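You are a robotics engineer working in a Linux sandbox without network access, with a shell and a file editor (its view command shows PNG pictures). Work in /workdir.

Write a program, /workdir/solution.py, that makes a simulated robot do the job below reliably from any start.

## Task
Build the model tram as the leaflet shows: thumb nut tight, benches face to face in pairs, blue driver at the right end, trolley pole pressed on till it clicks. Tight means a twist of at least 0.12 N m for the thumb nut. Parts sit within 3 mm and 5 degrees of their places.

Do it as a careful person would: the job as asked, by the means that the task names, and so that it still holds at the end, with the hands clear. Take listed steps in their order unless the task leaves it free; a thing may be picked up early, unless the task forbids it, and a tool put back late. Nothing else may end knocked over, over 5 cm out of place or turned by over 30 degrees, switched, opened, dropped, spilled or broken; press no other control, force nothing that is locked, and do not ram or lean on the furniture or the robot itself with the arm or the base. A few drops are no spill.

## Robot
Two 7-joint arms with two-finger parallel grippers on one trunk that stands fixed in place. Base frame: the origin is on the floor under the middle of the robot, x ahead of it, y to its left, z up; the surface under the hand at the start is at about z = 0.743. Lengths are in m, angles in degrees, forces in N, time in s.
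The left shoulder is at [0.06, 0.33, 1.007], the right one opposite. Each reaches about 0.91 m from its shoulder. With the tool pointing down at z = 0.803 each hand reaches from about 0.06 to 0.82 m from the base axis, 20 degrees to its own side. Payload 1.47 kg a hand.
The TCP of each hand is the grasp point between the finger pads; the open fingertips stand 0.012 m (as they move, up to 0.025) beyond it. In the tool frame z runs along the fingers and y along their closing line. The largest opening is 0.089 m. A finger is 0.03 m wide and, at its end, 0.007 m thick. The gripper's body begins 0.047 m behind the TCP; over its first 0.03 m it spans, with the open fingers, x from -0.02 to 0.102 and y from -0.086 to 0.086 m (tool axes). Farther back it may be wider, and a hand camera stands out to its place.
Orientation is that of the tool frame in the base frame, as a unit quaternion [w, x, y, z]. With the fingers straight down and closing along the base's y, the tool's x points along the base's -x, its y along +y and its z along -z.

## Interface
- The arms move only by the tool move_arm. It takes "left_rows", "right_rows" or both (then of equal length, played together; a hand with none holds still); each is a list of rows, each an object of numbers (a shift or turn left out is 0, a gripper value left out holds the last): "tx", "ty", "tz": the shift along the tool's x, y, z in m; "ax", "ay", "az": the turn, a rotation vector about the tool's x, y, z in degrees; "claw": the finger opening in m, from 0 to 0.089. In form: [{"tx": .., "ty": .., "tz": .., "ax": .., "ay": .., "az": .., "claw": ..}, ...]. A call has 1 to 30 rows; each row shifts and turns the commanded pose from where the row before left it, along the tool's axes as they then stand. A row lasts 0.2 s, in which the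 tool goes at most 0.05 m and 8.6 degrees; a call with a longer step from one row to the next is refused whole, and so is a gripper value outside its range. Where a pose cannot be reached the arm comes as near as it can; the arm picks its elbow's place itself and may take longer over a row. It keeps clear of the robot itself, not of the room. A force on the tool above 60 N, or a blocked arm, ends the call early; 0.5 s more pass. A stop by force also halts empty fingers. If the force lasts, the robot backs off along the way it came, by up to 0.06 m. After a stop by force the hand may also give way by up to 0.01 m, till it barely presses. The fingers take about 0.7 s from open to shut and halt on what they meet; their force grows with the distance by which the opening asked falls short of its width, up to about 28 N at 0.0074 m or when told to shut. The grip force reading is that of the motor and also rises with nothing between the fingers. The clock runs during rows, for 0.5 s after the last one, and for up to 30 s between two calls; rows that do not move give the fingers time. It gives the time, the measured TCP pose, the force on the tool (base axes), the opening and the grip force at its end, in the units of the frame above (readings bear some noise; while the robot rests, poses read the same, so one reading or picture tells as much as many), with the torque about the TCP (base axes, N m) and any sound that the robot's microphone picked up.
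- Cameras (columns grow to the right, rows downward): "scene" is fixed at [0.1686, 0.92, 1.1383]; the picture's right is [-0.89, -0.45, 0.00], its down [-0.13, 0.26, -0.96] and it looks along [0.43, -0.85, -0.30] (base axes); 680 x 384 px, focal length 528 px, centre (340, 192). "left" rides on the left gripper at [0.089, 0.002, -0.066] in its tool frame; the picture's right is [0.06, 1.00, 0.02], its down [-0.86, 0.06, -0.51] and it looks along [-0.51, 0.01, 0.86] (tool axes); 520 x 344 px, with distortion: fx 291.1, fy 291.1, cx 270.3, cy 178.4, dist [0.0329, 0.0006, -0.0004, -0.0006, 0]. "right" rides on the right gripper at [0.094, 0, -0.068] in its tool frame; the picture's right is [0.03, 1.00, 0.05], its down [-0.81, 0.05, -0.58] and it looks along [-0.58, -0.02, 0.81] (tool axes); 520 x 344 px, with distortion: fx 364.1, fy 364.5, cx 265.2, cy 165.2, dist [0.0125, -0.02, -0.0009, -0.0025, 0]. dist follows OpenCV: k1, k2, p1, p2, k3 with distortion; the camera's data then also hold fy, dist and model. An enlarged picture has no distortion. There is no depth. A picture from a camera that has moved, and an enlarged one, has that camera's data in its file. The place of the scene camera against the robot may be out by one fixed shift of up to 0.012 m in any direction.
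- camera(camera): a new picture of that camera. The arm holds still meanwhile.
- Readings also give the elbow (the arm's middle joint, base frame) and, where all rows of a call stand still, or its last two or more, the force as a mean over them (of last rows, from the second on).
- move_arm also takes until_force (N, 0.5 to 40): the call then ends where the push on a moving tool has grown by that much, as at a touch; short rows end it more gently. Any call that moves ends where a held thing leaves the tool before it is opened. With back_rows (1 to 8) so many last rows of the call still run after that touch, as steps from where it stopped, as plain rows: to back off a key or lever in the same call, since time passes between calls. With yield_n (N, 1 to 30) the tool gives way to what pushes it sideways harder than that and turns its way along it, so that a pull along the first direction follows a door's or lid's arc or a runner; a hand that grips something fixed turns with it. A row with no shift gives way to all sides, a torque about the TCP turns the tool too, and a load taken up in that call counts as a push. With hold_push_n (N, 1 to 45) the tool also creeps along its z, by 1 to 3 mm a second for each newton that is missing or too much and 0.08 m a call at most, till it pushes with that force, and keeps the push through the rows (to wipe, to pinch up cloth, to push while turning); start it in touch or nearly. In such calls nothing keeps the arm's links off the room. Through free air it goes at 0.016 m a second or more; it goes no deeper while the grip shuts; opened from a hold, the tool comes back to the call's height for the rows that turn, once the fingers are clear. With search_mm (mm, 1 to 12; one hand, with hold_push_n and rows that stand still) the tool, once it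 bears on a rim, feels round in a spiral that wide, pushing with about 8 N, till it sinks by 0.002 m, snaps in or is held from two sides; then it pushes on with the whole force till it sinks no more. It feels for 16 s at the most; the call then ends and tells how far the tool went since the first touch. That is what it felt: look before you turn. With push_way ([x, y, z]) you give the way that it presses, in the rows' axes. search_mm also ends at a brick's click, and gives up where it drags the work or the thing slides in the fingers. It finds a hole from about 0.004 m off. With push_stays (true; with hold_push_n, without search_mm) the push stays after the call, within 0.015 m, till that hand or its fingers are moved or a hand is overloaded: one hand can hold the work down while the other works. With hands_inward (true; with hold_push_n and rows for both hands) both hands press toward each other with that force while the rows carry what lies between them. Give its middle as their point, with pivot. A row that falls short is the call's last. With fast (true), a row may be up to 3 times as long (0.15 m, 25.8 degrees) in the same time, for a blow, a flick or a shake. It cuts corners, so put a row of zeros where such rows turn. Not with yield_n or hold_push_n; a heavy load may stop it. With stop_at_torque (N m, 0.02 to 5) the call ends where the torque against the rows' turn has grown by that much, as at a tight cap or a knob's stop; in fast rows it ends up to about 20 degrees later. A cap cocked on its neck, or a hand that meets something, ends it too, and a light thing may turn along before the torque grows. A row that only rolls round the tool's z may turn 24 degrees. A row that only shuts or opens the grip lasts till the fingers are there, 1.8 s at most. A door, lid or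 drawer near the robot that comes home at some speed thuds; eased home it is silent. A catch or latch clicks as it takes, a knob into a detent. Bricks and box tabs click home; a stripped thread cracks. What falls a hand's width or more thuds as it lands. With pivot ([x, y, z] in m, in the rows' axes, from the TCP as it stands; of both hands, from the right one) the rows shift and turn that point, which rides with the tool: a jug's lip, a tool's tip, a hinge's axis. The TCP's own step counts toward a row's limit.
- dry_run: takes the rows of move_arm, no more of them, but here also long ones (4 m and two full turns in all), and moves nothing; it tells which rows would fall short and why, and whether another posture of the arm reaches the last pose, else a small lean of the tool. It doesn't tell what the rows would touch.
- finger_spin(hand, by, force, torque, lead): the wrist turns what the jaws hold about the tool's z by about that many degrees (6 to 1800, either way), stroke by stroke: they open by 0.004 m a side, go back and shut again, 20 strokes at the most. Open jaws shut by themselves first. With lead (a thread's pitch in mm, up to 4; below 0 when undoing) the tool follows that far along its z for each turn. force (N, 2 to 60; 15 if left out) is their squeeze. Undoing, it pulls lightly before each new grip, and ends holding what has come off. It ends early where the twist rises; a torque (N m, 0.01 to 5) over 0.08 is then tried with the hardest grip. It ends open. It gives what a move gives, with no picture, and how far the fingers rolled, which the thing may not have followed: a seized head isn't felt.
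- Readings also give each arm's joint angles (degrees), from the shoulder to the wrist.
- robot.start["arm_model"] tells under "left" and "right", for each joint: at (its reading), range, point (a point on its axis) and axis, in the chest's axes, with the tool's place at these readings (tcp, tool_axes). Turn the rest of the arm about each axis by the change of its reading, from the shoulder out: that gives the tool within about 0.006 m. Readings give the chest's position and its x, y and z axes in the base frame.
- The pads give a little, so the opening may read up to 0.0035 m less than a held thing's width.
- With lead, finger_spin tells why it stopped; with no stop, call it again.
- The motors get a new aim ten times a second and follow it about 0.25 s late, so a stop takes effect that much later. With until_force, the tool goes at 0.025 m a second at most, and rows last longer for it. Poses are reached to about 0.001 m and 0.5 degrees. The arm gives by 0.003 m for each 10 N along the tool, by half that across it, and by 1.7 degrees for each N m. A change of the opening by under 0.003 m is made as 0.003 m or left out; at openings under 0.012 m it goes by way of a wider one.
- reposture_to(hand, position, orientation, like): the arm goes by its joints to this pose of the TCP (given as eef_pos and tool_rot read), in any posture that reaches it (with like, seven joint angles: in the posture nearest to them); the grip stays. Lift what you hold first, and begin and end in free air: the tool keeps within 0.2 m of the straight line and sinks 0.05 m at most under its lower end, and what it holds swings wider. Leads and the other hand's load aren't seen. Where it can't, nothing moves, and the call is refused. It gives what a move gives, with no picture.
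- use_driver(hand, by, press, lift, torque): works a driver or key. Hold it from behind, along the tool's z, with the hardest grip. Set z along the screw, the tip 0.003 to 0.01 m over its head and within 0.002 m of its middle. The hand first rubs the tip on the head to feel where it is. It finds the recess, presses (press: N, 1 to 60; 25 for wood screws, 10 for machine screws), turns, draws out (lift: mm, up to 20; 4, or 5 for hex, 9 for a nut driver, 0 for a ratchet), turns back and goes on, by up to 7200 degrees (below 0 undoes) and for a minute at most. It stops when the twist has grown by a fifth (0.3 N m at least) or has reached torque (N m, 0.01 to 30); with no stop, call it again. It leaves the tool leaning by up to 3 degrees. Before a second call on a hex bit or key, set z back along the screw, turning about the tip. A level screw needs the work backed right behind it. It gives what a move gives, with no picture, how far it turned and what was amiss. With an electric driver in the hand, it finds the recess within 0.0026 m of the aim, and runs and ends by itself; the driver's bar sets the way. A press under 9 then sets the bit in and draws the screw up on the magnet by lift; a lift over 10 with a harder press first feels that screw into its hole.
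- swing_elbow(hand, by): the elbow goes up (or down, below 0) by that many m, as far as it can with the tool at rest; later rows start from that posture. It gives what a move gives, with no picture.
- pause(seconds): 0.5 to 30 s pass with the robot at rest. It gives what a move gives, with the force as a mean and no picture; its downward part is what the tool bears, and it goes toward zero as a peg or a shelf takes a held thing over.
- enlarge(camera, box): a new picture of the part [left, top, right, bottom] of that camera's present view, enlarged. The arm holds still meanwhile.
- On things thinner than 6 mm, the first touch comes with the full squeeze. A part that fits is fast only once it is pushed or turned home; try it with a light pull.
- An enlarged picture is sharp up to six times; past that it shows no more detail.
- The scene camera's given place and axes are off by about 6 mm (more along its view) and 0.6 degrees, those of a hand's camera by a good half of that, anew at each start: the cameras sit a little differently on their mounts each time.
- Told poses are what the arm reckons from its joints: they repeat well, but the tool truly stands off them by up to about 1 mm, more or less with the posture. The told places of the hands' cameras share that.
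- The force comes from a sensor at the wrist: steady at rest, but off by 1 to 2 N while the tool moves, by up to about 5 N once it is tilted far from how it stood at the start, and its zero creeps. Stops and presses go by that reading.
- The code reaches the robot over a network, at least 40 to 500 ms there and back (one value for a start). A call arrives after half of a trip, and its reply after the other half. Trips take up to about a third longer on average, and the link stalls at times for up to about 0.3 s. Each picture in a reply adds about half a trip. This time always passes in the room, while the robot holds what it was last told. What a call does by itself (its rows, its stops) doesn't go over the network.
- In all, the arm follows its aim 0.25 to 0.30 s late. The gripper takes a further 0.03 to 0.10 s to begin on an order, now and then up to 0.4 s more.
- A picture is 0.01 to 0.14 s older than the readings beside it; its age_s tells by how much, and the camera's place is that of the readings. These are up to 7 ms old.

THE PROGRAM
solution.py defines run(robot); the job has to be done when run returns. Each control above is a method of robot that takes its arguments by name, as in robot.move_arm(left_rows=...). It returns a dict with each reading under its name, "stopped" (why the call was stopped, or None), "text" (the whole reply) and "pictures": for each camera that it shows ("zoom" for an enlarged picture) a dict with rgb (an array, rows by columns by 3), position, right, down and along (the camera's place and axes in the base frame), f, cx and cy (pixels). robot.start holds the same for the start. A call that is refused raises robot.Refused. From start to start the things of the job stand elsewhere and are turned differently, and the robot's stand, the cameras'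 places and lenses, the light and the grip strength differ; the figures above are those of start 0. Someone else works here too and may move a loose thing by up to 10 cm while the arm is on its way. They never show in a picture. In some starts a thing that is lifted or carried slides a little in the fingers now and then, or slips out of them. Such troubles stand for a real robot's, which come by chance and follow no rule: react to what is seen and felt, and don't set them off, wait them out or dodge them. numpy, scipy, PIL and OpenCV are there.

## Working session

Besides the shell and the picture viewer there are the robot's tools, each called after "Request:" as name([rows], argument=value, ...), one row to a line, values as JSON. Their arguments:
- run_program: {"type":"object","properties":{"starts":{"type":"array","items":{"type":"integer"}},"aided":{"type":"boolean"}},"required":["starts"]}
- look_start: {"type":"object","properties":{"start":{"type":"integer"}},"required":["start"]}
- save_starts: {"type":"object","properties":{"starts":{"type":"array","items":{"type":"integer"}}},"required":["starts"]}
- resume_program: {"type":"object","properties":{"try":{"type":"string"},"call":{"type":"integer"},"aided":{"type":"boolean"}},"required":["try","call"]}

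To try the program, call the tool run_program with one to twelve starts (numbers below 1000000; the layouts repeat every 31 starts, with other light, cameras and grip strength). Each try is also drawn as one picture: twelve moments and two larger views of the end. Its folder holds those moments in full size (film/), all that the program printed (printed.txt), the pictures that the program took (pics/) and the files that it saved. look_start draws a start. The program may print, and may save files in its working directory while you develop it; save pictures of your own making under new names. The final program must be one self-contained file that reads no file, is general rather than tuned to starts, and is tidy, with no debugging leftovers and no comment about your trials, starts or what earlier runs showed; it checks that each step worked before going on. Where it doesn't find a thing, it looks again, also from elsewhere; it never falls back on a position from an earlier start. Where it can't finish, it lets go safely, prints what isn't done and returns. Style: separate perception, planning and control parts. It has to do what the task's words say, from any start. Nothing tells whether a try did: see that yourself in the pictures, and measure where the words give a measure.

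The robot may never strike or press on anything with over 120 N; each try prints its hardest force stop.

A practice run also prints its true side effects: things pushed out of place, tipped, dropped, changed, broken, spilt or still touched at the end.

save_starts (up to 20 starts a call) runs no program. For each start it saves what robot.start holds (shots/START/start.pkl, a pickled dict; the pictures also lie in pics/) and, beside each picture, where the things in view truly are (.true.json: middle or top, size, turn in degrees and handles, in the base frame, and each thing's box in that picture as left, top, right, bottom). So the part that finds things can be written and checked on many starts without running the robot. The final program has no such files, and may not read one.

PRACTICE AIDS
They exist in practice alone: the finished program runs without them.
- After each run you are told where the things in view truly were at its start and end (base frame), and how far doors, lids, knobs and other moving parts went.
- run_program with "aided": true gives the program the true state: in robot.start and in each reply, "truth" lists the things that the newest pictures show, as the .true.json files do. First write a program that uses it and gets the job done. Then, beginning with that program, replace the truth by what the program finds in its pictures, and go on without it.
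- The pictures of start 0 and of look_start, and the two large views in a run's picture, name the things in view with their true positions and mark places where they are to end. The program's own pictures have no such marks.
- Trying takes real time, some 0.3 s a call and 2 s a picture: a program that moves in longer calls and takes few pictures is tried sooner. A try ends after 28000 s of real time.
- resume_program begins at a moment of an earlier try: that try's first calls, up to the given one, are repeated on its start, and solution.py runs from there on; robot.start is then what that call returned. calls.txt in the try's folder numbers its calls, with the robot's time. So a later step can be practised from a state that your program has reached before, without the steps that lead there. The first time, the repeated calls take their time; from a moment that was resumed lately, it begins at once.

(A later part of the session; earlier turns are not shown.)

```bash
cd /workdir && cat src/f_plan.py
```

```text
# ======================================================================================
# Planning: grips, places to set things down, handovers and viewpoints
# ======================================================================================

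SPREAD = 14.0
BACKED_OFF = shift(z=-45)
STEP_ASIDE = {side: shift(-30, 60 * outward, 30) for side, outward in SIDES.items()}


class World:
    """What is believed of the table: the loose things on it, and the parts built in, by seat name."""

    def __init__(self, table):
        self.table, self.loose, self.model = table, [], {}
        self.reserved, self.unchecked = [], []

    def bodies(self, but=None):
        return [body for body in [*self.loose, *self.model.values(), self.table.leaflet] if body and body is not but]

    def known(self, but=None):
        return [body for body in self.bodies(but) if body.kind != 'stray']

    def terrain(self, but=None):
        return Terrain(self.table, self.bodies(but))

    def of_kind(self, kind):
        return [body for body in self.loose if body.kind == kind]

    def movable(self):
        return [body for body in self.loose if body.kind not in FIXTURES]

    def is_on_model(self, body):
        plinth = self.model['plinth']
        return (np.abs(apply(inv(plinth.pose), body.hull)[:, :2]) < plinth.shape.high[:2] - 2).all(1).any()

    def left_to_build(self, kind):
        return COUNTS[kind] - sum(body.kind == kind for body in self.model.values())

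    def is_short_of(self, kind):
        return kind != 'full rack' and len(self.of_kind(kind)) < self.left_to_build(kind)

    def note(self, new):
        """Takes in a body that was seen, in place of any stray or smaller part that stood for it."""
        def stood_for_it(body):
            if body.kind == 'stray':
                return norm((body.middle - new.middle)[:2]) < body.shape.radius
            are_parts = body.kind not in FIXTURES and new.kind not in FIXTURES
            return new.is_same(body) or are_parts and body.shape.radius < new.shape.radius and body.penetrates(new)

        self.loose = [body for body in self.loose if not stood_for_it(body)] + [new]

    def _with_rack(self, bodies):
        """Some bodies and, where one is the rack or stands in it, the rack and all that is in it."""
        def is_at(body, others):
            return any(norm((other.middle - body.middle)[:2]) < 30 for other in others)

        racks = [rack for rack in self.of_kind('rack') if is_at(rack, bodies)]
        return [body for body in self.loose if body in bodies or is_at(body, racks)]

    def forget(self, lost):
        gone = self._with_rack([lost])
        self.loose = [body for body in self.loose if body not in gone]

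    def distrust(self, bodies):
        """Keeps some loose parts only as things in the way, till they are recognised anew; returns them."""
        unsure = self._with_rack(bodies)
        self.loose = [Body('stray', body.pose, body.shape) if body in unsure else body for body in self.loose]
        return bodies

    def place_of(self, seat):
        return self.model[seat.base].pose @ seat.pose

    def free_places(self, kind):
        return [self.place_of(seat) for seat in SEATS
                if seat.kind == kind and seat.name not in self.model and seat.base in self.model]

    def fill(self, seat):
        self.model[seat.name] = Body(seat.kind, self.place_of(seat))

    def loosen(self, seat):
        """Counts a part that was built in as a loose one again, and returns it."""
        part = self.model.pop(seat.name)
        part.examined = True
        self.loose.append(part)
        return part

    def doubt_model(self):
        """Asks for a new look at the parts that could have been knocked out of their seats."""
        self.unchecked = [seat for seat in SEATS
                          if seat.name in self.model and SECURED_BY.get(seat.kind) not in self.model]

    def assembly(self, name, whole=False, but=None):
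        """A part joined with those that sit on it, or with the whole model; and all other bodies."""
        base = self.model[name]
        names = [name, *[seat.name for seat in SEATS if whole or seat.base == name]]
        parts = [part for key, part in self.model.items() if key in names and part is not but]
        shape = Assembly([part.at(inv(base.pose) @ part.pose) for part in parts])
        return Body(base.kind, base.pose, shape), [body for body in self.known() if body not in parts]

    def move_model(self, part, pose):
        """Moves the whole model so that one of its parts gets a pose."""
        change = pose @ inv(part.pose)
        for body in self.model.values():
            body.pose = change @ body.pose

    def ground_model(self):
        """Puts all of the model at its true height, so that errors in that do not add up from one fit to the next."""
        def lift(part, z):
            part.pose = shift(z=z - part.pose[2, 3]) @ part.pose

        lift(self.model['plinth'], self.table.level)
        for seat in SEATS:
            if seat.name in self.model:
                lift(self.model[seat.name], self.place_of(seat)[2, 3])


@dataclass
class Grips:
    """Tool poses in a part's frame, with the width held and a cost for each."""
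    poses: np.ndarray
    widths: np.ndarray
    costs: np.ndarray

    def best(self, more_costs, count=None):
        """Some of the grips that stay possible with more costs, the cheapest first."""
        costs = self.costs + more_costs
        kept = cheapest(costs, count)
        return Grips(self.poses[kept], self.widths[kept], costs[kept])


@dataclass
class Plan:
    """An arm takes a body with a grip and brings it to its seat (ending) or to a goal: a free spot or the other hand.

    In a 'rough' manner the body may turn in the fingers; 'pushing' or 'dragging', they stay shut behind it or on it;
    'drawing', they hold a part of the model and move it without lifting."""
    cost: float
    side: str
    body: Body
    grip: np.ndarray
    width: float
    goal: np.ndarray = None
    ending: np.ndarray = None
    onward: 'Plan' = None
    manner: str = 'exact'

    @property
    def tool(self):
        return self.body.pose @ self.grip


@functools.cache
def moving_grips(kind):
    """Grips from all around a part's pinches in which only the pads touch it."""
    shape, found = SHAPES[kind], []
    for point, axis, width in PINCHES[kind]:
        frame = shift(*point)
        along = unit(np.cross(axis, np.cross(axis, Z if abs(axis[2]) < 0.8 else Y)))
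        frame[:3, :3] = np.c_[np.cross(axis, along), axis, along]
        closed, opened = (hand_at(width + extra) for extra in (1, SPREAD))
        is_small = width < 10 or shape.radius < 25
        asides, depths = ((0, -8, 8, -12.5, 12.5), (2, 3.5, 6, 10)) if is_small else ((0, -8, 8), (3, 6, 10))
        for lean, flip, depth, aside in itertools.product(range(0, 360, 15), (0, 180), depths, asides):
            grip = frame @ turn(Y * lean) @ turn(Z * flip) @ shift(aside, 0, depth - tip_length(width))
            room = opened.room_around(shape, grip) if closed.room_around(shape, grip) > 0.1 else 0
            if room > 0.1:
                lever, is_pin = norm((point - shape.middle)[:2]), width == 6
                cost = 6 / depth + abs(aside) / 8 + lever / 30 + 6 * is_pin + 1.5 * max(0, 2 - room)
                found.append((grip, width, cost))
    return Grips(*map(np.array, zip(*found)))


def rough_grips(body):
    """Grips from above across whatever a part shows there; it turns in the fingers as they close."""
    axes, found = np.array([axis for _, axis, _ in PINCHES[body.kind]]), []
    for yaw, lean, aside in itertools.product(range(0, 360, 15), range(-50, 51, 25), (0, -9, 9)):
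        frame = inv(body.pose) @ shift(*body.middle) @ turn(Z * yaw) @ turn(Y * lean) @ DOWN @ shift(aside)
        points = apply(inv(frame), body.shape.skin)
        between = points[np.abs(points[:, 0]) < 16]
        low, high = between.min(0), between.max(0)
        width, askew = np.ceil(high[1] - low[1]) - 5, np.sqrt(1.001 - (axes @ frame[:3, 1]) ** 2).min()
        for share in (0.35, 0.5, 0.65, 0.8) if width < 70 else ():
            depth = min(30, share * (high[2] - low[2]))
            grip = frame @ shift(0, (low[1] + high[1]) / 2, low[2] + depth - tip_length(0.7 * width))
            found.append((grip, max(width, 2), 8 * askew + 3 / share + abs(aside) / 6))
    return Grips(*map(np.array, zip(*found)))


def fingertip_first(attitudes):
    """Tool poses of some attitudes that put the lowest point of the shut fingers at the origin."""
    fingers = apply_each(attitudes, hand_at(0).fingers)
    return np.array([shift(*-points[points[:, 2] < points[:, 2].min() + 0.1].mean(0))
                     for points in fingers]) @ attitudes


def sliding_tools(skin, manner):
    """Poses of a shut hand that is to move a part's points along y: behind them for pushing, on them for dragging."""
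    lane = skin[np.abs(skin[:, 0]) < 18]
    if manner == 'pushing':
        tip, rolls = shift(y=lane[:, 1].min() - 18), (0, 180)
    else:
        tip, rolls = shift(z=lane[np.abs(lane[:, 1]) < 16, 2].max(initial=0) + 2), range(0, 360, 45)
    return tip @ fingertip_first(np.array([turn(Z * roll) @ turn(Y * lean) @ DOWN
                                           for roll in rolls for lean in range(-50, 51, 25)]))


@functools.cache
def seating_grips(kind):
    """The grips with which a part can be built in, and for each the part's pose against its seat."""
    tip, width = SEATING_GRIPS[kind]
    found = [(likeness @ shift(*tip) @ turn(Z * flip) @ DOWN @ shift(z=-tip_length(width)), width, 0.0, inv(likeness))
             for flip in (0, 180) for likeness in likenesses(kind)]
    *grips, endings = map(np.array, zip(*found))
    return Grips(*grips), endings


@functools.cache
def handover_costs(kind):
    """For each moving grip and each seating grip, a cost for how narrowly the two hands miss each other."""
    grips, (seatings, _) = moving_grips(kind), seating_grips(kind)
    costs = np.full((len(grips.poses), len(seatings.poses)), np.inf)
    for k, n in np.ndindex(costs.shape) if SHAPES[kind].radius > 35 else ():
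        giving, taking = hand_at(round(grips.widths[k]) + 8), hand_at(seatings.widths[n] + SPREAD)
        between = inv(seatings.poses[n]) @ grips.poses[k]
        room = min(taking.shape.distance(apply(between, giving.fingers[::3])).min(),
                   taking.shape.distance(apply(between, giving.body)).min() - 3)
        costs[k, n] = 12 / room + 2 * max(0, -between[2, 2]) if room > 2.5 else np.inf
    return costs


def entry_costs(kind, place, tools, side):
    """An arm's strain in each way of entry, given the tool's poses at the seat; figures enter best lengthwise."""
    return np.array([Posture(place @ slanted(entry) @ inv(place) @ tools, side).strain + (rank > 0 and kind in FIGURES)
                     for rank, entry in enumerate(ENTRIES.get(kind, [()]))])


def best_entry(arm, place):
    kind = arm.load.kind
    return ENTRIES.get(kind, [()])[entry_costs(kind, place, place @ inv(arm.load.pose), arm.side).argmin()]


def lean_costs(tools):
    lean = np.degrees(np.arccos(np.clip(-tools[..., 2, 2], -1, 1)))
    return np.where((lean < 68) & (np.abs(tools[..., 2, 1]) < 0.75), lean / 20 + (lean / 50) ** 4, np.inf)


def effort(tools, side):
    """The cost of an arm's tool poses near the table: strain and lean, and infinite out of reach."""
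    return Posture(tools, side).strain + lean_costs(tools)


def edge_costs(table, points):
    """The cost of handling a part where it could roll off the table."""
    return 6 * np.clip(1 - table.edge_gap(points) / 220, 0, 1)


def barred_by_table(grips, pose, level=0.0):
    """Infinite for the grips on a part in which the hand would meet the table, else zero."""
    tools, lowest = pose @ grips.poses, np.zeros(len(grips.poses))
    for width in np.unique(grips.widths):
        some = grips.widths == width
        lowest[some] = (tools[some, 2, :3] @ hand_at(round(width)).shape.hull.T).min(1) + tools[some, 2, 3]
    return np.where(lowest > level + 0.6, 0, np.inf)


def cheapest(costs, limit=None):
    """The flat indices of the lowest finite costs, the lowest first."""
    order = np.argsort(costs, axis=None)[:limit]
    return order[np.isfinite(costs.ravel()[order])]


def in_order(costs, limit=None):
    return zip(*np.unravel_index(cheapest(costs, limit), costs.shape))


def by_cost(plans):
    return sorted(plans, key=lambda plan: plan.cost)


class Planner:
    """Finds ways to bring one loose body to its seat, or to other places on the table."""

    def __init__(self, world, body, ignored=None, kept_free=()):
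        others = [other for other in world.bodies(body) if other is not ignored]
        self.world, self.body, self.kind = world, body, body.kind
        self.terrain = Terrain(world.table, others)
        self.ground = Terrain(world.table, [*others, *world.reserved, *kept_free])

    def _fits(self, tool, width, side):
        approach = np.array([tool, tool @ shift(z=-20), tool @ BACKED_OFF])
        return self.terrain.headroom(tool, width, side) > 0.4 \
            and self.terrain.headroom(approach, width + SPREAD, side).min() > 0.4

    def _pick_costs(self, grips, side):
        """What it costs an arm to take the body where it lies with each grip."""
        tools = self.body.pose @ grips.poses
        costs = effort(tools, side) + barred_by_table(grips, self.body.pose, self.world.table.level - 0.2)
        for k in cheapest(costs + grips.costs):
            costs[k] += 0 if self._fits(tools[k], grips.widths[k], side) else np.inf
        return costs

    def _picks(self):
        return {side: self._pick_costs(moving_grips(self.kind), side) for side in SIDES}

    def _seating_costs(self, seat, side):
        """What it costs an arm to build the part in with each seating grip."""
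        place, (grips, endings) = self.world.place_of(seat), seating_grips(self.kind)
        held = endings @ grips.poses
        room = self.terrain.headroom(shift(z=seat.depth + 25) @ place @ held, grips.widths[0], side)
        looking = Posture(shift(z=20) @ lookouts(self.world, seat)[:, None] @ held, side).strain.min(0)
        looks_outward = (seat.pose @ held)[:, 0, 0] * seat.pose[0, 3] < -40
        costs = np.maximum(looking, entry_costs(self.kind, place, place @ held, side).min(0)) + 1.5 * looks_outward
        lacks_help = self.kind == 'nut' and next(holding_down(self.world, OTHER[side]), None) is None
        return np.where((room < -20) | lacks_help, np.inf, costs)

    def can_seat(self, seat):
        return any(np.isfinite(self._seating_costs(seat, side)).any() for side in SIDES)

    def direct(self, seat):
        (grips, endings), plans = seating_grips(self.kind), []
        for side in SIDES:
            costs = self._seating_costs(seat, side) + self._pick_costs(grips, side)
            plans += [Plan(costs[k], side, self.body, grips.poses[k], grips.widths[k], ending=endings[k])
< truncated lines 327-412 >
...st(plans)

    def moves_aside(self):
        """Plans that put the body on some free spot, the same way up."""
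        return self.moves(*self.spots(self.body.pose[2, :3]))

    def set_downs(self, arm):
        """Free places where an arm can stand what it holds, the best first."""
        spots = [(goals @ release, costs + cost) for up in faces(self.kind)
                 for goals, costs in [self.spots(up)] for cost, release in releases(self.kind, up)
                 if len(goals) and np.isfinite(lean_costs(goals[0] @ release @ inv(arm.load.pose)))]
        goals, costs = (np.concatenate(column) for column in zip(self.spots(self.body.pose[2, :3]), *spots))
        tools = goals @ inv(arm.load.pose)
        return (goals[k] for k in cheapest(costs + effort(tools, arm.side), 600)
                if self._fits(shift(z=8) @ tools[k], arm.width, arm.side))

    def _onward_grips(self, seat, rank, side):
        """The grips with which an arm gets the part on from a face: to its seat, the other hand or an easier face."""
        ups = faces(self.kind)
        rests = [resting(self.kind, up, 0, np.zeros(3)) for up in ups]
        if rank == 0:
            grips, costs = seating_grips(self.kind)[0], self._seating_costs(seat, side)
        else:
            grips = moving_grips(self.kind)
            costs = (handover_costs(self.kind) + self._seating_costs(seat, OTHER[side])).min(1)
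            for up, rest in zip(ups[:rank], rests):
                for cost, release in releases(self.kind, up):
                    turned = cost + lean_costs(rest @ release @ grips.poses) + barred_by_table(grips, rest @ release)
                    costs = np.minimum(costs, turned + 8 * (up[2] < 1))
        return grips.best(costs + lean_costs(rests[rank] @ grips.poses) + barred_by_table(grips, rests[rank]), 30)

    def stagings(self, seat, rank):
        """Plans that lay the body on one of its faces, at a spot from where it can be got on."""
        up, grips, picks = faces(self.kind)[rank], moving_grips(self.kind), np.minimum(*self._picks.values())
        rest, ways = resting(self.kind, up, 0, np.zeros(3)), releases(self.kind, up)
        ways = [ways[k] for k in cheapest(np.array([
            cost + (grips.costs + picks + lean_costs(rest @ release @ grips.poses)
                    + barred_by_table(grips, rest @ release)).min()
            for cost, release in ways]), 3)]
        goals, costs = self.spots(up)
        onward = np.full(len(goals), np.inf)
        for side in SIDES if ways else ():
            grips = self._onward_grips(seat, rank, side)
            total = grips.costs + Posture(goals[:, None] @ grips.poses, side).strain
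            for row in cheapest(costs + total.min(1, initial=np.inf), 700):
                k = total[row].argmin()
                if total[row, k] < onward[row] and self._fits(goals[row] @ grips.poses[k], grips.widths[k], side):
                    onward[row] = total[row, k]
        return by_cost(plan for cost, release in ways
                       for plan in self.moves(goals @ release, costs + cost + 1.5 * onward + 4))

    def handovers(self, seat):
        """Plans in which one hand lifts the body and the other takes it over with a seating grip."""
        grips, (seatings, endings), plans = moving_grips(self.kind), seating_grips(self.kind), []
        for giver, taker in OTHER.items():
            pairs = (grips.costs + self._picks[giver])[:, None] + handover_costs(self.kind) \
                + self._seating_costs(seat, taker)
            for k, n in in_order(pairs, 4):
                for cost, meeting in self._meetings(giver, grips.poses[k], taker, seatings.poses[n]):
                    onward = Plan(0, taker, self.body, seatings.poses[n], seatings.widths[n], ending=endings[n])
                    plans.append(Plan(pairs[k, n] + cost, giver, self.body, grips.poses[k], grips.widths[k], meeting,
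                                      onward=onward))
        return by_cost(plans)

    def _meetings(self, giver, giving, taker, taking):
        """Poses of a part, low over free table, that both hands reach with their grips."""
        level, inward = self.world.table.level, -SIDES[taker]
        grid = np.array(list(itertools.product(range(400, 760, 40), range(-240, 280, 40), (level + 90, level + 170))))
        costs = 60 / np.clip(self.ground.free_radius(grid), 10, 80) + edge_costs(self.world.table, grid) \
            + np.abs(grid[:, 1]) / 200 + (grid[:, 2] - level) / 60
        best = np.argsort(costs)[:40]
        turned = np.array([turn(Z * yaw) @ turn(X * inward * lean) @ turn(Z * roll) @ DOWN for yaw, lean, roll in
                           itertools.product(range(-60, 61, 20), range(25, 105, 15), range(0, 360, 20))])
        takes = np.array([shift(*spot) for spot in grid[best]])[:, None] @ turned
        parts = takes @ inv(taking)
        gives = parts @ giving
        total = costs[best, None] + Posture(takes, taker).strain + Posture(gives, giver).strain \
            + 3 * norm(takes[..., :3, 2] - unit(inward * Y - Z)) + 3 * norm(gives[..., :3, 2] + unit(inward * Y + Z))
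        ways = {taker: np.stack([takes @ BACKED_OFF, takes], 2),
                giver: np.stack([gives, STEP_ASIDE[giver] @ gives @ BACKED_OFF], 2)}
        clear = ((total[k], parts[k]) for k in in_order(total, 800)
                 if all(self.terrain.headroom(way[k], 40, side).min() > 30 for side, way in ways.items())
                 and self.terrain.above(apply(parts[k], self.body.shape.skin), 22) > 30)
        return itertools.islice(clear, 0, 30, 15)

    def plans(self, seat):
        """Plans that bring the body to its seat or nearer to it, the best first."""
        ways = [functools.partial(self.stagings, rank=rank) for rank in range(len(faces(self.kind)))]
        ways.insert(self.kind != 'pole', self.handovers)
        return (plan for way in [self.direct, *ways] if self.can_seat(seat) for plan in way(seat))

    def makeshifts(self):
        """Plans that only change how the body lies, for when no exact grip gets at it."""
        yield from self.rough_picks()
        yield from self.slides('pushing')
        yield from self.slides('dragging')


def next_moves(world, seat):
    """Plans toward filling a seat, in the order of preference; what lies loose on the model is dealt with first."""
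    for body in sorted(filter(world.is_on_model, world.movable()), key=lambda body: -body.middle[2]):
        planner = Planner(world, body)
        if body.kind == seat.kind:
            yield from planner.plans(seat)
        elif body.pose[2, 2] > 0.99:
            yield from planner.moves_aside()
        yield from planner.makeshifts()
    bodies = world.of_kind(seat.kind)
    if not is_workable(world.model['plinth'].pose) or not Planner(world, bodies[0]).can_seat(seat):
        yield from model_moves(world)
    yield from heapq.merge(*[Planner(world, body).plans(seat) for body in bodies], key=lambda plan: plan.cost)
    for body in bodies:
        is_barred = not any(Planner(world, body).plans(seat))
        for other in sorted(world.movable(), key=lambda other: norm(other.middle - body.middle))[1:6]:
            is_close = body.shape.distance(apply(inv(body.pose), other.hull)).min() < 25
            if (is_barred or is_close) and any(Planner(world, body, other).plans(seat)):
                surroundings = Body('stray', shift(*body.middle), Shape([rod(320, 1, 'wood')]))
                clearing = Planner(world, other, kept_free=[surroundings])
                yield from clearing.moves_aside()
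                yield from clearing.makeshifts()
        yield from Planner(world, body).makeshifts()


def obstructing(world, seat):
    """The later seats whose parts have to come off again before an earlier one can be filled."""
    (grips, _), place = seating_grips(seat.kind), world.place_of(seat)
    hand = Body('hand', place @ grips.poses[0], hand_at(grips.widths[0] + SPREAD).shape)
    raised = Body(seat.kind, shift(z=seat.depth) @ place)
    later = {other: world.model[other.name] for other in SEATS[SEATS.index(seat):] if other.name in world.model}
    names = {other.name for other, part in later.items() if part.penetrates(hand, 0) or raised.penetrates(part, 0)}
    return [other for other in later if {other.name, other.base} & names]


def holding_down(world, side):
    """Poses in which a shut hand bears on a corner of the plinth, clear of the other one that turns over its middle."""
    plinth, hand, terrain = world.model['plinth'], hand_at(0), world.terrain()
    leaning = np.array([turn(Z * way) @ turn(Y * lean) @ turn(Z * roll) @ DOWN for way, lean, roll in
                        itertools.product(range(0, 360, 20), (25, 35, 45, 55), range(0, 360, 30))])
    tools = np.concatenate([shift(*corner) @ fingertip_first(leaning) for corner in apply(plinth.pose, PLINTH_CORNERS)])
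    points = apply_each(tools, np.vstack([hand.body, hand.wrist])) - plinth.pose[:3, 3]
    room = (norm(points[..., :2]) - np.interp(points[..., 2], (60, 130), (60, 130))).min(1)
    posture = Posture(tools, side)
    past_other_arm = SIDES[side] * unit(np.cross(Z, plinth.middle - shoulder(OTHER[side])))
    apart = (posture.wrist - plinth.middle) @ past_other_arm - 150
    costs = np.where((room > 0) & (apart > 0),
                     effort(tools, side) + 20 / room.clip(1, 40) + 100 / apart.clip(1, 120), np.inf)
    return (tools[k] for k in cheapest(costs) if terrain.headroom(tools[k], 0, side, (8, 8)) > -1)


def in_the_way(body, places):
    """Whether a body lies too near each of some places of the plinth."""
    margins = {'floor': 18, 'truck': 22, 'wheelset': 22, 'tray': 10, 'peg': 10, 'stray': 10, 'leaflet': 70}
    margin = margins.get(body.kind, 32)
    footprint = 4 * np.unique(np.rint(apply(body.pose, body.shape.skin[::2])[:, :2] / 4), axis=0)
    local = (footprint - places[:, None, :2, 3]) @ places[:, :2, :2]
    return (np.abs(local) < SHAPES['plinth'].high[:2] + margin).all(-1).any(-1)


def building_strains(places):
    """The strain over the plinth at some places: for each arm, over both ends and the middle, either way round."""
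    tools = np.array([[shift(x, 0, 175) @ turn(Z * flip) @ DOWN for flip in (0, 180)] for x in (-95, 0, 95)])
    return np.array([Posture(places[..., None, None, :, :] @ tools, side).strain for side in SIDES])


def is_workable(places):
    return np.isfinite(building_strains(places).min((0, -1))).all(-1)


def work_places(world, plinth):
    """The places that are worth moving the plinth to, the best first, judged by reach and by what has to be cleared."""
    table = world.table
    moves = np.array(list(itertools.product(range(420, 700, 20), range(-200, 220, 20), range(-90, 91, 15))))
    places = np.array([plinth.pose, *[shift(x, y, table.level) @ turn(Z * (heading(plinth.pose[:, 0]) + yaw))
                                      for x, y, yaw in moves]])
    costs = np.r_[0, 3 + norm(moves[:, :2] - plinth.middle[:2]) / 150 + np.abs(moves[:, 2]) / 90]
    costs += 4 * np.minimum(building_strains(places), 4).mean((0, -2, -1)) + 100 * ~is_workable(places)
    costs += 3 * sum(~is_workable(shift(*apply(turn(Z * angle), 70 * X)) @ places) for angle in range(-90, 91, 45))
    edge = table.edge_gap(apply_each(places, plinth.shape.hull)).min(-1)
    costs += np.where(edge > 20, np.interp(edge, (20, 60, 180), (4, 2, 0)), 100)
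    for body in world.bodies(plinth):
        movable = body.kind not in (*FIXTURES, 'side')
        costs[1:] += in_the_way(body, places[1:]) * ((2.5 if body.shape.radius > 30 else 1.5) if movable else 1000)
    return places[cheapest(np.where(costs < costs[0], costs, np.inf))]


def plinth_moves(world, plinth):
    """Plans toward having the plinth at a better place, which is kept free meanwhile; none once it stands well."""
    places = work_places(world, plinth)
    for _ in range(10):
        if len(places):
            place, places = places[:1], places[1:]
            world.reserved = [plinth_area(place[0])]
            blockers = [Planner(world, body) for body in world.loose
                        if body is not plinth and in_the_way(body, place)[0]]
            for planner in sorted(blockers, key=lambda planner: -planner.body.shape.radius)[:1]:
                yield from planner.moves_aside()
                places = places[~in_the_way(planner.body, places)]
            yield from () if blockers else Planner(world, plinth).moves(place, np.zeros(1))


def model_moves(world):
    """Plans that draw a model which was moved back to the place chosen for it, by its topmost firm part."""
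    model = world.model
    handle = model.get('floor') or model.get('truck') or model['plinth']
    way = (world.reserved[0].pose - model['plinth'].pose)[:2, 3]
    plans = Planner(world, handle).moves(shift(*way) @ handle.pose[None], np.zeros(1)) if norm(way) > 15 else []
    return [replace(plan, manner='drawing') for plan in plans]


def plinth_area(pose):
    return Body('stray', pose, Shape([block(300, 150, (0, 5), 'wood')]))


def viewpoint(mount, target, distance, attitude, above_middle=0.15):
    """The tool pose of a given attitude whose camera sees a target from a distance, clear of the fingers."""
    camera = attitude @ mount
    return shift(*(target - distance * unit(camera[:3, :3] @ (0, -above_middle, 1)) - camera[:3, 3])) @ attitude


def attitude(yaw, tilt, ahead=0):
    """A tool that points down with its camera toward yaw; tilt steepens the view, ahead leans it along x."""
    return turn(Y * -ahead) @ turn(Z * yaw) @ turn(Y * -tilt) @ DOWN


def viewpoints(terrain, arm, target, distance, yaw, tilt, screens):
    """Reachable viewpoints with room below them; first those near the wished one where no screen hides the target."""
    changes = np.array(list(itertools.product(range(-180, 180, 15), (-15, 0, 15, 30), (0, 15, 30), (0, 60))))
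    tools = np.array([viewpoint(arm.mount, target, distance + farther, attitude(yaw + around, tilt + steeper, ahead))
                      for around, steeper, ahead, farther in changes])
    *_, screen = cast(screens, target, unit((tools @ arm.mount)[:, :3, 3] - target))
    costs = Posture(tools, arm.side).strain + norm(changes / (15, 15, 20, 60)) + 3.5 * (screen >= 0)
    return (tools[k] for k in cheapest(costs) if terrain.headroom(tools[k], arm.opening, arm.side, (22, 22)) > 14)


def lookouts(world, seat):
    """Poses of a held part, clear above the model, in which the hand's camera sees past it to its seat."""
    part = Body(seat.kind, world.place_of(seat))
    rise = max(body.hull[:, 2].max() for body in world.model.values()) - part.hull[:, 2].min()
    rise += 20 if seat.kind == 'pole' else 12
    aside = {'truck': 58, 'floor': 58, 'roof': 58, 'pole': 9}.get(seat.kind, 0)
    return np.array([part.pose @ shift(0, end * aside, rise) for end in ENDS])


def easiest_first(tools, side):
    return tools[cheapest(Posture(tools, side).strain + norm(tools[:, :2, 3]) / 1000)]
```

```bash
cd /workdir && cat dev/build.py; tail -22 dev/log.py; cat > solution.py <<'EOF'
def run(robot):
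    print(robot.start['text'][:900])
    robot.enlarge(camera='scene', box=[200,150,420,300])
    raise SystemExit('probe only')
EOF
```

```text
import sys,glob,pickle,zlib,base64,ast,builtins,symtable
# usage: build.py [extra files appended...] [RUNDIR:N to embed saved state]
src=''.join(open(f).read() for f in sorted(glob.glob('/workdir/src/*.py')))
for f in sys.argv[1:]:
    if ':' in f:
        d,n=f.split(':'); d=glob.glob(f'/workdir/runs/{d}*')[0]; st={**{v['n']:v['state'] for v in pickle.load(open(d+'/views.pkl','rb'))},**pickle.load(open(d+'/states.pkl','rb'))}[int(n)]
        src+=f'\nSTATE_N={n}\nSTATE={base64.b64encode(zlib.compress(pickle.dumps(st)))!r}\n'
    else: src+='\n\n'+open(f).read()
open('/workdir/solution.py','w').write(src); g={'__name__':'__main__'}; exec(compile(src,'solution.py','exec'),g); print(len(src.splitlines()),'lines')
def walk(t):
    for s in t.get_symbols():
        if t.get_name()!='top' and s.is_global() and s.is_referenced() and s.get_name() not in g and not hasattr(builtins,s.get_name()) and s.get_name() not in('STATE','STATE_N','experiment'): print('UNDEFINED',s.get_name(),'in',t.get_name())
    for c in t.get_children(): walk(c)
walk(symtable.symtable(src,'s','exec'))
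    r=_ms(*a); log('    mark',a[1].kind,r); return r
_sw=swivelled
def swivelled(v,p):
    r=_sw(v,p); log('    swivel',gap(r,p.pose)[5],'to place',gap(r,_L['job'].world.place_of(SEATS[-1]))[5]); return r
_run=run
def run(robot):
    _L.update(f=open('log.txt','w'),states={},n=0,views=[],truths=[],pins=[]); t0=time.time()
    try:
        if 'STATE' in globals():
            _L['n']=STATE_N; job=Job(Proxy(robot)); _restore(job,pickle.loads(zlib.decompress(base64.b64decode(STATE))))
            if 'experiment' in globals(): experiment(job)
            else:
                try:
                    job.assemble()
                except GiveUp as e: print('Giving up',e)
                job.finish()
        else: _run(Proxy(robot))
    except Exception:
        log(traceback.format_exc()); print(traceback.format_exc()[-1200:])
    finally:
        log('END real',round(time.time()-t0),'cpu',round(time.process_time()),'elbow',_L.get('elbow'),'MB',__import__('resource').getrusage(0).ru_maxrss>>10)
        pickle.dump(_L['views'],open('views.pkl','wb')); pickle.dump(_L['states'],open('states.pkl','wb')); pickle.dump(_L['pins'],open('pins.pkl','wb'))
```

Request:
resume_program(try="070_start219", call=945, aided=true)

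```text
start 219: the program crashed; ended at 1493 s after 1 calls; force stops 0; side effects: tram sign0 is still touched; picture: runs/072_start219/film.png
truly, at the start (base frame, m): cobbled plinth middle [0.646, 0.052, 0.768], turned 126.0 degrees; wheelset middle [0.346, 0.359, 0.747], turned -34.0 degrees; wheelset middle [0.528, -0.208, 0.747], turned -83.0 degrees; tram truck middle [0.381, 0.205, 0.749], turned 96.0 degrees; tram floor middle [0.469, -0.01, 0.74], turned -92.0 degrees; tram bench middle [0.616, -0.132, 0.751], turned -180.0 degrees; tram bench middle [0.442, -0.297, 0.751], turned -147.0 degrees; tram bench middle [0.73, -0.196, 0.751], turned -140.0 degrees; tram bench middle [0.462, -0.441, 0.751], turned -156.0 degrees; driver figure middle [0.462, -0.166, 0.756], turned 82.0 degrees; passenger figure middle [0.416, -0.332, 0.756], turned 112.0 degrees; tram side middle [0.515, 0.268, 0.768], turned -59.0 degrees; tram side middle [0.552, 0.291, 0.768], turned 121.0 degrees; tram cab middle [0.385, -0.492, 0.764], turned 170.0 degrees; tram cab middle [0.651, -0.19, 0.764], turned 149.0 degrees; tram roof middle [0.779, 0.364, 0.752], turned -63.0 degrees
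truly, at the end (base frame, m): cobbled plinth middle [0.603, 0.041, 0.768], turned 109.0 degrees; wheelset middle [0.615, 0.012, 0.764], turned -71.0 degrees; tram truck middle [0.603, 0.041, 0.773], turned 109.0 degrees; tram floor middle [0.603, 0.041, 0.784], turned -71.0 degrees; tram bench middle [0.621, -0.01, 0.798], turned 109.0 degrees; tram bench middle [0.611, 0.019, 0.798], turned -71.0 degrees; tram bench middle [0.585, 0.092, 0.798], turned -71.0 degrees; driver figure middle [0.579, 0.11, 0.803], turned -171.0 degrees; tram side middle [0.583, 0.035, 0.811], turned -71.0 degrees; tram side middle [0.623, 0.048, 0.811], turned 109.0 degrees; tram cab middle [0.634, -0.048, 0.811], turned -71.0 degrees; tram cab middle [0.572, 0.131, 0.811], turned 109.0 degrees; tram roof middle [0.603, 0.042, 0.849], turned -71.0 degrees; destination box middle [0.616, -0.079, 0.77], turned 131.0 degrees; destination box middle [0.572, 0.131, 0.85], turned 109.0 degrees; trolley pole middle [0.743, -0.333, 0.744], turned -38.0 degrees
time_s: 1493.1
left_eef_pos: [0.594, -0.0972, 0.7904]
left_tool_rot: [-0.043, 0.916, 0.352, 0.189]
left_ft_force: [-0.4, -0.1, -6.1]
left_ft_torque: [-0.21, 0.16, -0.04]
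left_opening: 0.012
left_grip_force: 27.2
left_joint angles: [43.6, 51.3, 1.6, 72.9, -28.8, 54.7, 103.3]
left_elbow: [0.248, 0.1492, 1.1489]
right_eef_pos: [0.3632, -0.5427, 0.9665]
right_tool_rot: [-0.002, 1.0, 0.001, 0.001]
right_ft_force: [0.0, -0.8, -0.4]
right_ft_torque: [0.13, -0.02, 0.01]
right_opening: 0.0888
right_grip_force: 0.0
right_joint angles: [-13.4, -20.3, -19.9, 136.1, -7.4, 63.2, -28.9]
right_elbow: [0.0019, -0.335, 1.299]
left joints allow a turn about the tool's z of: [290.0, -100.0]
chest position: [-0.0, -0.0001, 1.0072]
chest axes: [[1.0, 0.0, -0.0001], [0.0, 1.0, 0.0], [0.0001, 0.0, 1.0]]
probe only
```

Request:
resume_program(try="070_start219", call=947, aided=true)

```text
start 219: the program crashed; ended at 1498 s after 1 calls; force stops 0; side effects: tram sign0 is still touched; picture: runs/073_start219/film.png
truly, at the start (base frame, m): cobbled plinth middle [0.646, 0.052, 0.768], turned 126.0 degrees; wheelset middle [0.346, 0.359, 0.747], turned -34.0 degrees; wheelset middle [0.528, -0.208, 0.747], turned -83.0 degrees; tram truck middle [0.381, 0.205, 0.749], turned 96.0 degrees; tram floor middle [0.469, -0.01, 0.74], turned -92.0 degrees; tram bench middle [0.616, -0.132, 0.751], turned -180.0 degrees; tram bench middle [0.442, -0.297, 0.751], turned -147.0 degrees; tram bench middle [0.73, -0.196, 0.751], turned -140.0 degrees; tram bench middle [0.462, -0.441, 0.751], turned -156.0 degrees; driver figure middle [0.462, -0.166, 0.756], turned 82.0 degrees; passenger figure middle [0.416, -0.332, 0.756], turned 112.0 degrees; tram side middle [0.515, 0.268, 0.768], turned -59.0 degrees; tram side middle [0.552, 0.291, 0.768], turned 121.0 degrees; tram cab middle [0.385, -0.492, 0.764], turned 170.0 degrees;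 tram cab middle [0.651, -0.19, 0.764], turned 149.0 degrees; tram roof middle [0.779, 0.364, 0.752], turned -63.0 degrees
truly, at the end (base frame, m): cobbled plinth middle [0.607, 0.023, 0.768], turned 110.0 degrees; tram truck middle [0.607, 0.023, 0.773], turned 111.0 degrees; tram floor middle [0.607, 0.023, 0.784], turned -70.0 degrees; tram bench middle [0.598, 0.047, 0.801], turned 125.0 degrees; tram bench middle [0.615, -0.002, 0.801], turned -61.0 degrees; tram bench middle [0.591, 0.068, 0.796], turned -67.0 degrees; driver figure middle [0.45, 0.316, 0.742], turned -128.0 degrees; tram side middle [0.587, 0.016, 0.811], turned -69.0 degrees; tram side middle [0.627, 0.03, 0.811], turned 110.0 degrees; tram cab middle [0.677, -0.258, 0.747], turned 14.0 degrees; tram cab middle [0.538, 0.166, 0.754], turned -70.0 degrees; tram roof middle [0.54, 0.203, 0.784], turned -70.0 degrees; destination box middle [0.602, -0.189, 0.77], turned 37.0 degrees; destination box middle [0.491, 0.328, 0.751], turned 12.0 degrees; trolley pole middle [0.743, -0.333, 0.744], turned -38.0 degrees; pole rest middle [0.657, -0.321, 0.744], turned -84.0 degrees
time_s: 1498.4
left_eef_pos: [0.5879, -0.1716, 0.7966]
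left_tool_rot: [0.054, 0.89, -0.439, 0.106]
left_ft_force: [0.1, 0.4, -0.3]
left_ft_torque: [-0.06, 0.01, -0.04]
left_opening: 0.012
left_grip_force: 27.2
left_joint angles: [25.3, 57.5, 28.4, 68.1, -28.2, 47.1, 3.6]
left_elbow: [0.295, 0.1912, 1.1249]
right_eef_pos: [0.3631, -0.5427, 0.9666]
right_tool_rot: [-0.002, 1.0, 0.001, 0.001]
right_ft_force: [-0.1, -0.9, -0.6]
right_ft_torque: [0.14, -0.04, 0.01]
right_opening: 0.0888
right_grip_force: 0.0
right_joint angles: [-13.4, -20.3, -19.9, 136.1, -7.4, 63.2, -28.9]
right_elbow: [0.0019, -0.335, 1.299]
left joints allow a turn about the tool's z of: [190.0, -200.0]
chest position: [-0.0001, -0.0001, 1.0072]
chest axes: [[1.0, 0.0, 0.0], [0.0, 1.0, 0.0], [0.0, 0.0, 1.0]]
heard: thud, thud, thud, thud
probe only
```

```bash
cd /workdir && sed -n 325,414p src/f_plan.py; cat src/e_reach.py
```

```text
            costs = self._seating_costs(seat, side) + self._pick_costs(grips, side)
            plans += [Plan(costs[k], side, self.body, grips.poses[k], grips.widths[k], ending=endings[k])
                      for k in cheapest(costs, 3)]
        return by_cost(plans)

    def rough_picks(self):
        grips, plans = rough_grips(self.body), []
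        for side in SIDES:
            room = self.terrain.above(apply_each(self.body.pose @ grips.poses, hand_at(19).fingers), 2)
            costs = np.where(room > 0, grips.costs + self._pick_costs(grips, side), np.inf)
            plans += [Plan(costs[k], side, self.body, grips.poses[k], grips.widths[k], manner='rough')
                      for k in cheapest(costs, 12)]
        return by_cost(plans)[:12:3]

    def slides(self, manner):
        """Plans in which shut fingers push or drag the body from a tight spot to one where it can be gripped."""
        body, skin, plans = self.body, apply(self.body.pose, self.body.shape.skin), []
        for yaw, distance in itertools.product(heading(body.pose[:, 0]) + np.arange(0, 360, 15),
                                               (30, 50, 75, 100, 140)):
            frame = shift(*skin[:, :2].mean(0), skin[:, 2].min() + 2.5) @ turn(Z * yaw)
            steps = np.array([shift(*frame[:3, 1] * share * distance) for share in np.linspace(0, 1, 8)])
            if not self._can_slide(skin, steps):
                continue
            goal, ways = body.at(steps[-1] @ body.pose), []
            for side, tool in itertools.product(SIDES, frame @ sliding_tools(apply(inv(frame), skin), manner)):
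                tools = np.array([tool @ BACKED_OFF, *steps @ tool])
                cost = effort(tools, side).max() + distance / 100 + edge_costs(self.world.table, goal.middle)
                if np.isfinite(cost) and self.terrain.headroom(tools, 0, side).min() > 0.4:
                    ways.append(Plan(cost, side, body, inv(body.pose) @ tool, 0, goal.pose, manner=manner))
            plans += by_cost(ways)[:1]
        return itertools.islice((plan for plan in by_cost(plans) if self._is_open(plan.goal)), 3)

    def _can_slide(self, skin, steps):
        """Whether a body's points stay on the table and meet nothing new through some shifts."""
        stages = apply_each(steps, skin)
        buried = (stages[..., 2] < self.terrain.height(stages) - 1.5).mean(1)
        gaps = self.world.table.edge_gap(stages[-1])
        return buried.max() < buried[0] + 0.01 and gaps.min() > 0 and gaps.mean() > 30

    def _is_open(self, pose):
        """Whether the body at a pose is in easy reach, and lies on free table or leaves a grip room to spare."""
        grips = moving_grips(self.kind)
        if min(norm(self.body.at(pose).middle - shoulder(side)) for side in SIDES) > 840:
            return False
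        if self.terrain.height(apply(pose, self.body.shape.skin), 40).max() < self.world.table.level + 1:
            return True
        barred = barred_by_table(grips, pose, self.world.table.level - 0.2)
        grips = grips.best(lean_costs(pose @ grips.poses) + barred, 300)
        return any((self.terrain.headroom(pose @ grips.poses[grips.widths == width],
                                          width + SPREAD, side, (8, 22)) > 0.4).any()
                   for width in np.unique(grips.widths) for side in SIDES)

    def spots(self, up):
        """Resting poses on free parts of the table, with a cost for distance and lack of room."""
        body, table = self.body, self.world.table
        step, angle, half_width = (30, 15, 32) if body.shape.radius > 55 else (40, 30, body.shape.radius)
        grid = np.array(list(itertools.product(range(320, 850, step), range(-680, 700, step), [table.level])))
        room = self.ground.free_radius(grid) - half_width
        grid, room = grid[room > 14], room[room > 14]
        turned = np.array([resting(self.kind, up, yaw, np.zeros(3)) for yaw in range(0, 360, angle)])
        poses = (np.array([shift(*spot) for spot in grid]).reshape(-1, 1, 4, 4) @ turned).reshape(-1, 4, 4)
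        costs = np.repeat(norm(grid - body.middle) / 200 + 40 / room + edge_costs(table, grid), len(turned))
        points = apply_each(poses, body.shape.skin[::3])
        free = (self.ground.above(points * (1, 1, 0) + Z * table.level, 22) > -1) \
            & (table.edge_gap(points).min(-1) > 30) \
            & (norm(points - apply(body.pose, body.shape.skin[::3])).max(-1) > 8)
        return poses[free], costs[free]

    def moves(self, goals, goal_costs):
        """Plans that set the body down at one of some poses, which all have the same direction up."""
        plans = []
        for side in SIDES:
            near = cheapest(np.where(norm(goals[:, :3, 3] - shoulder(side)) < 830, goal_costs, np.inf), 900)
            near = np.r_[near[:100], near[100::5]]
            if not len(near):
                continue
            grips = moving_grips(self.kind)
            standing = lean_costs(goals[0] @ grips.poses) + barred_by_table(grips, goals[0], self.world.table.level)
            grips, taken = grips.best(self._picks[side] + standing, 240), set()
            tools = goals[near, None] @ grips.poses
            total = goal_costs[near, None] + grips.costs + Posture(tools, side).strain
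            for row, k in in_order(total, 1500):
                if len(taken) < 12 and not {('goal', row), ('grip', k)} & taken \
                        and self._fits(tools[row, k], grips.widths[k], side):
                    taken |= {('goal', row), ('grip', k)}
                    plans.append(Plan(total[row, k], side, self.body, grips.poses[k], grips.widths[k],
                                      goals[near[row]]))
        return by_cost(plans)

    def moves_aside(self):


# ======================================================================================
# Planning: what an arm reaches, and ways that keep the hand off things
# ======================================================================================

SIDES = {'left': 1, 'right': -1}
OTHER = {'left': 'right', 'right': 'left'}
WIDEST = 88.5
DOWN = np.diag([1.0, -1.0, -1.0, 1.0])


def shoulder(side):
    return np.array([60.0, 330.0 * SIDES[side], 1007.0])


class Posture:
    """How an arm with its elbow up stands for each of an array of tool poses."""
    UPPER, FORE, FORE_KINK, OFFSET, HAND = 297.7, 351.2, np.radians(12.75), 76.0, 247.0

    def __init__(self, poses, side):
        along = poses[..., :3, 2]
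        flange = poses[..., :3, 3] - self.HAND * along - shoulder(side)
        outward = unit(np.cross(along, np.cross(Z, flange)))
        for _ in range(6):
            wrist = flange - self.OFFSET * outward
            length = np.clip(norm(wrist), 100, self.UPPER + self.FORE - 0.01)[..., None]
            dip = np.arccos((length ** 2 + self.FORE ** 2 - self.UPPER ** 2) / (2 * length * self.FORE))
            way, hinge = unit(wrist), unit(np.cross(Z, wrist))
            self.forearm = way * np.cos(dip + self.FORE_KINK) + np.cross(hinge, way) * np.sin(dip + self.FORE_KINK)
            axis = np.cross(self.forearm, along)
            sense = np.where(dot(axis, hinge) < -0.1, -1.0, 1.0)
            outward = unit(outward + 1.5 * unit(np.cross(along, axis * sense)))
        self.wrist, self.stretch = wrist + shoulder(side), norm(wrist)
        self.bend = (sense * np.degrees(np.arccos(np.clip(dot(self.forearm, along), -1, 1))))[..., 0]
        self.roll = heading((dot(poses[..., :3, 0], outward), dot(poses[..., :3, 1], outward)))[..., 0]
        self.twist = heading((dot(axis * sense, hinge), dot(axis * sense, np.cross(hinge, self.forearm))))[..., 0]

    @property
    def strain(self):
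        """Zero in comfort, growing toward the arm's limits, and infinite past them."""
        def past(value, easy, limit):
            return np.maximum(0, (value - easy) / (limit - easy))

        shares = np.array([past(self.stretch, 615, 647), past(self.stretch, 260, 170),
                           past(np.abs(self.roll), 125, 165), past(self.bend, 125, 160)])
        return np.where(shares.max(0) < 1, 3 * (shares ** 2).sum(0) + 3 * np.minimum(1, past(self.bend, 22, 5)), np.inf)


def within_reach(poses, side):
    """Tool poses drawn in toward the shoulder as far as the arm's length asks."""
    posture, poses = Posture(poses, side), poses.copy()
    outward = unit((posture.wrist - shoulder(side))[..., :2])
    poses[..., :2, 3] -= outward * np.maximum(0, posture.stretch - 644)[..., None]
    return poses


def tip_length(opening):
    """How far the fingertips stand beyond the TCP."""
    return np.sqrt(54.7 ** 2 - (opening / 2 - 9.4) ** 2) - 29.7


def fingers_at(tool, opening):
    return [Body('finger', tool @ turn((0, 0, angle)) @ shift(0, opening / 2, tip_length(opening)))
            for angle in (0, 180)]


def lean_and_yaw(pose, side, roll=None):
    """A tool's lean off the vertical, and its yaw counted on from the middle of the wrist's range."""
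    lean = swing(-Z, pose[:3, 2])
    posture = Posture(pose, side)
    near = heading(posture.wrist - shoulder(side)) + (posture.roll if roll is None else roll)
    return np.r_[lean[:2], near + wrap(heading((turn(-lean) @ pose)[:3, 0]) - near)]


def sweep(start, goal, side, roll):
    """Poses on the straight line between two, turning the way that the wrist allows."""
    first, last = np.r_[start[:3, 3], lean_and_yaw(start, side, roll)], np.r_[goal[:3, 3], lean_and_yaw(goal, side)]
    count = int(max(norm((last - first)[:3]) / 40, norm((last - first)[3:]) / 8)) + 2
    return np.array([shift(*p[:3]) @ turn((*p[3:5], 0)) @ turn(Z * p[5]) @ DOWN
                     for p in np.linspace(first, last, count)])


class Hand:
    """The room that a gripper takes at an opening: as a shape, and as points on fingers, body and wrist."""
    BODY = [block((-22, 30), 106, (-80, -47), 'white'), block(74, 106, (-150, -80), 'white'),
            block((-57, -31), 32, (-122, -80), 'finger'), block((73, 113), 40, (-102, -62), 'finger'),
            Solid([(x, y, z) for x, z in ((37, -120), (37, -140), (85, -90), (85, -105)) for y in (-9, 9)], 'finger')]
    WRIST = rod(96, (-295, -150), 'white', sides=8)

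    def __init__(self, opening):
        pieces = [[solid.moved(finger.pose) for finger in fingers_at(np.eye(4), opening)]
                  for solid in SHAPES['finger'].solids]
        self.shape = Shape([*sum(pieces, []), *self.BODY, self.WRIST])
        self.fingers = np.vstack([solid.skin(4) for solid in sum(pieces[:3], [])])
        self.body = np.vstack([solid.skin(14) for solid in pieces[3] + self.BODY])
        self.wrist, self.corners = self.WRIST.skin(30), np.vstack([solid.points for solid in sum(pieces[:2], [])])

    def room_around(self, shape, grip):
        """How far it keeps off a shape, at a pose in that shape's frame."""
        points = apply(inv(grip), shape.skin)
        return min(self.shape.distance(points[points[:, 2] < 26]).min(),
                   shape.distance(apply(grip, self.corners)).min())


@functools.cache
def hand_at(opening):
    return Hand(min(opening, WIDEST))


def waiting_pose(table, side):
    """Where a hand waits while the other one works: as far out to its side as walls allow."""
    spots = [np.r_[apply(turn(Z * SIDES[side] * angle), X * 370)[:2] + shoulder(side)[:2], table.level + 230]
             for angle in range(55, -5, -5)]
    return shift(*next((spot for spot in spots if table.wall_gap(spot) > 110), spots[-1])) @ DOWN


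class Terrain:
    """The heights of the things on the table, each spread sideways by a few margins."""
    CELL, CORNER, CELLS = 2.0, np.array([0.0, -1000.0]), np.array([700, 1000])
    TALLEST_LOOSE = 60.0

    def __init__(self, table, bodies):
        self.table = table
        self.other_hand = {side: waiting_pose(table, other)[:2, 3] + (20, 0) for side, other in OTHER.items()}
        self.top = np.full(self.CELLS[::-1], table.level, np.float32)
        pieces = [apply(body.pose, solid.points) for body in bodies for solid in body.shape.solids if solid.paint]
        for points in sorted(pieces, key=lambda points: points[:, 2].max()):
            cv2.fillConvexPoly(self.top, cv2.convexHull(self.cells(points)), float(points[:, 2].max()))
        self.spread = {margin: cv2.dilate(self.top, np.ones((margin + 1,) * 2, np.uint8)) for margin in (2, 8, 22, 40)}

    def cells(self, points):
        return np.clip(np.rint((points[..., :2] - self.CORNER) / self.CELL), 0, self.CELLS - 1).astype(np.int32)

    def height(self, points, margin=2):
        cells = self.cells(points)
        return self.spread[margin][cells[..., 1], cells[..., 0]]

    def above(self, points, margin):
        return (points[..., 2] - self.height(points, margin)).min(-1)

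    def free_radius(self, points):
        empty = cv2.distanceTransform((self.top < self.table.level + 1).astype(np.uint8), cv2.DIST_L2, 5)
        cells = self.cells(points)
        return np.minimum(self.CELL * empty[cells[..., 1], cells[..., 0]], self.table.edge_gap(points) - 25)

    def headroom(self, poses, opening, side, margins=(2, 8)):
        """How far tool poses could sink before hand or forearm meet something; far below zero where they cannot be."""
        below, beside = self._room(poses, opening, side, margins)
        return np.where(beside > 0, below, -1000)

    def _room(self, poses, opening, side, margins):
        """The room below hand and forearm, and beside them toward the walls and the other hand."""
        hand, posture = hand_at(round(opening)), Posture(poses, side)
        ring = np.array([(0, 0, -55), *[apply(turn(Z * angle), (55, 0, -35)) for angle in range(0, 360, 45)]])
        arm = np.concatenate([apply_each(poses, hand.wrist),
                              *[(posture.wrist - back * posture.forearm)[..., None, :] + ring
                                for back in (0, 90, 180)]], -2)
        body = apply_each(poses, hand.body)
        below = np.min([self.above(apply_each(poses, hand.fingers), margins[0]),
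                        self.above(body, margins[1]) - 5, self.above(arm, 22) - 10], 0)
        beside = np.min([self.table.wall_gap(body).min(-1) + 10, self.table.wall_gap(arm).min(-1) - 15,
                         *[norm(points[..., :2] - self.other_hand[side]).min(-1) - 115 for points in (body, arm)]], 0)
        return below, beside

    def _room_on_way(self, arm, poses, margins):
        """The room below hand, forearm and load at each of some poses, and beside them."""
        below, beside = self._room(poses, arm.opening, arm.side, margins)
        if arm.load:
            skin = apply_each(poses @ arm.load.pose, arm.load.shape.skin)
            below = np.minimum(below, self.above(skin, margins[2]) - 2 - arm.load.shape.radius / 10)
        return below, beside

    def route(self, arm, goal):
        """Poses from an arm's present one to a goal, or None. They arch over things; a well-held load is kept low."""
        poses, stays_low = sweep(arm.aim, goal, arm.side, arm.roll), arm.load and arm.load.examined
        for _ in range(4):
            room, beside = self._room_on_way(arm, poses, (22, 22, 40))
            if beside.min() > min(0, beside[0]) - 5:
                break
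            poses[:, 1, 3] -= 25 * SIDES[arm.side] * np.sin(np.linspace(0, np.pi, len(poses)))
        else:
            return None
        for end in (slice(3), slice(-3, None)):
            room[end] = np.maximum(room[end], self._room_on_way(arm, poses[end], (8, 8, 8))[0] - 110)
        if len(poses) > 2 and not stays_low:
            lowest = [hand_at(round(arm.opening)).fingers, *([arm.load.hull] if arm.load else [])]
            heights = apply_each(poses, np.vstack(lowest))[..., 2].min(-1) - self.table.level
            room = np.minimum(room, heights - self.TALLEST_LOOSE)
        if room.min() < -250:
            return None
        needed = maximum_filter1d(poses[:, 2, 3] - room + 14, 3)
        arch = np.minimum(np.maximum.accumulate(needed), np.maximum.accumulate(needed[::-1])[::-1])
        poses[:, 2, 3] = grey_closing(needed, 3) if stays_low and len(poses) > 3 else np.maximum(poses[:, 2, 3], arch)
        poses = within_reach(poses, arm.side)
        return [poses[0], *poses, poses[-1], goal]
```

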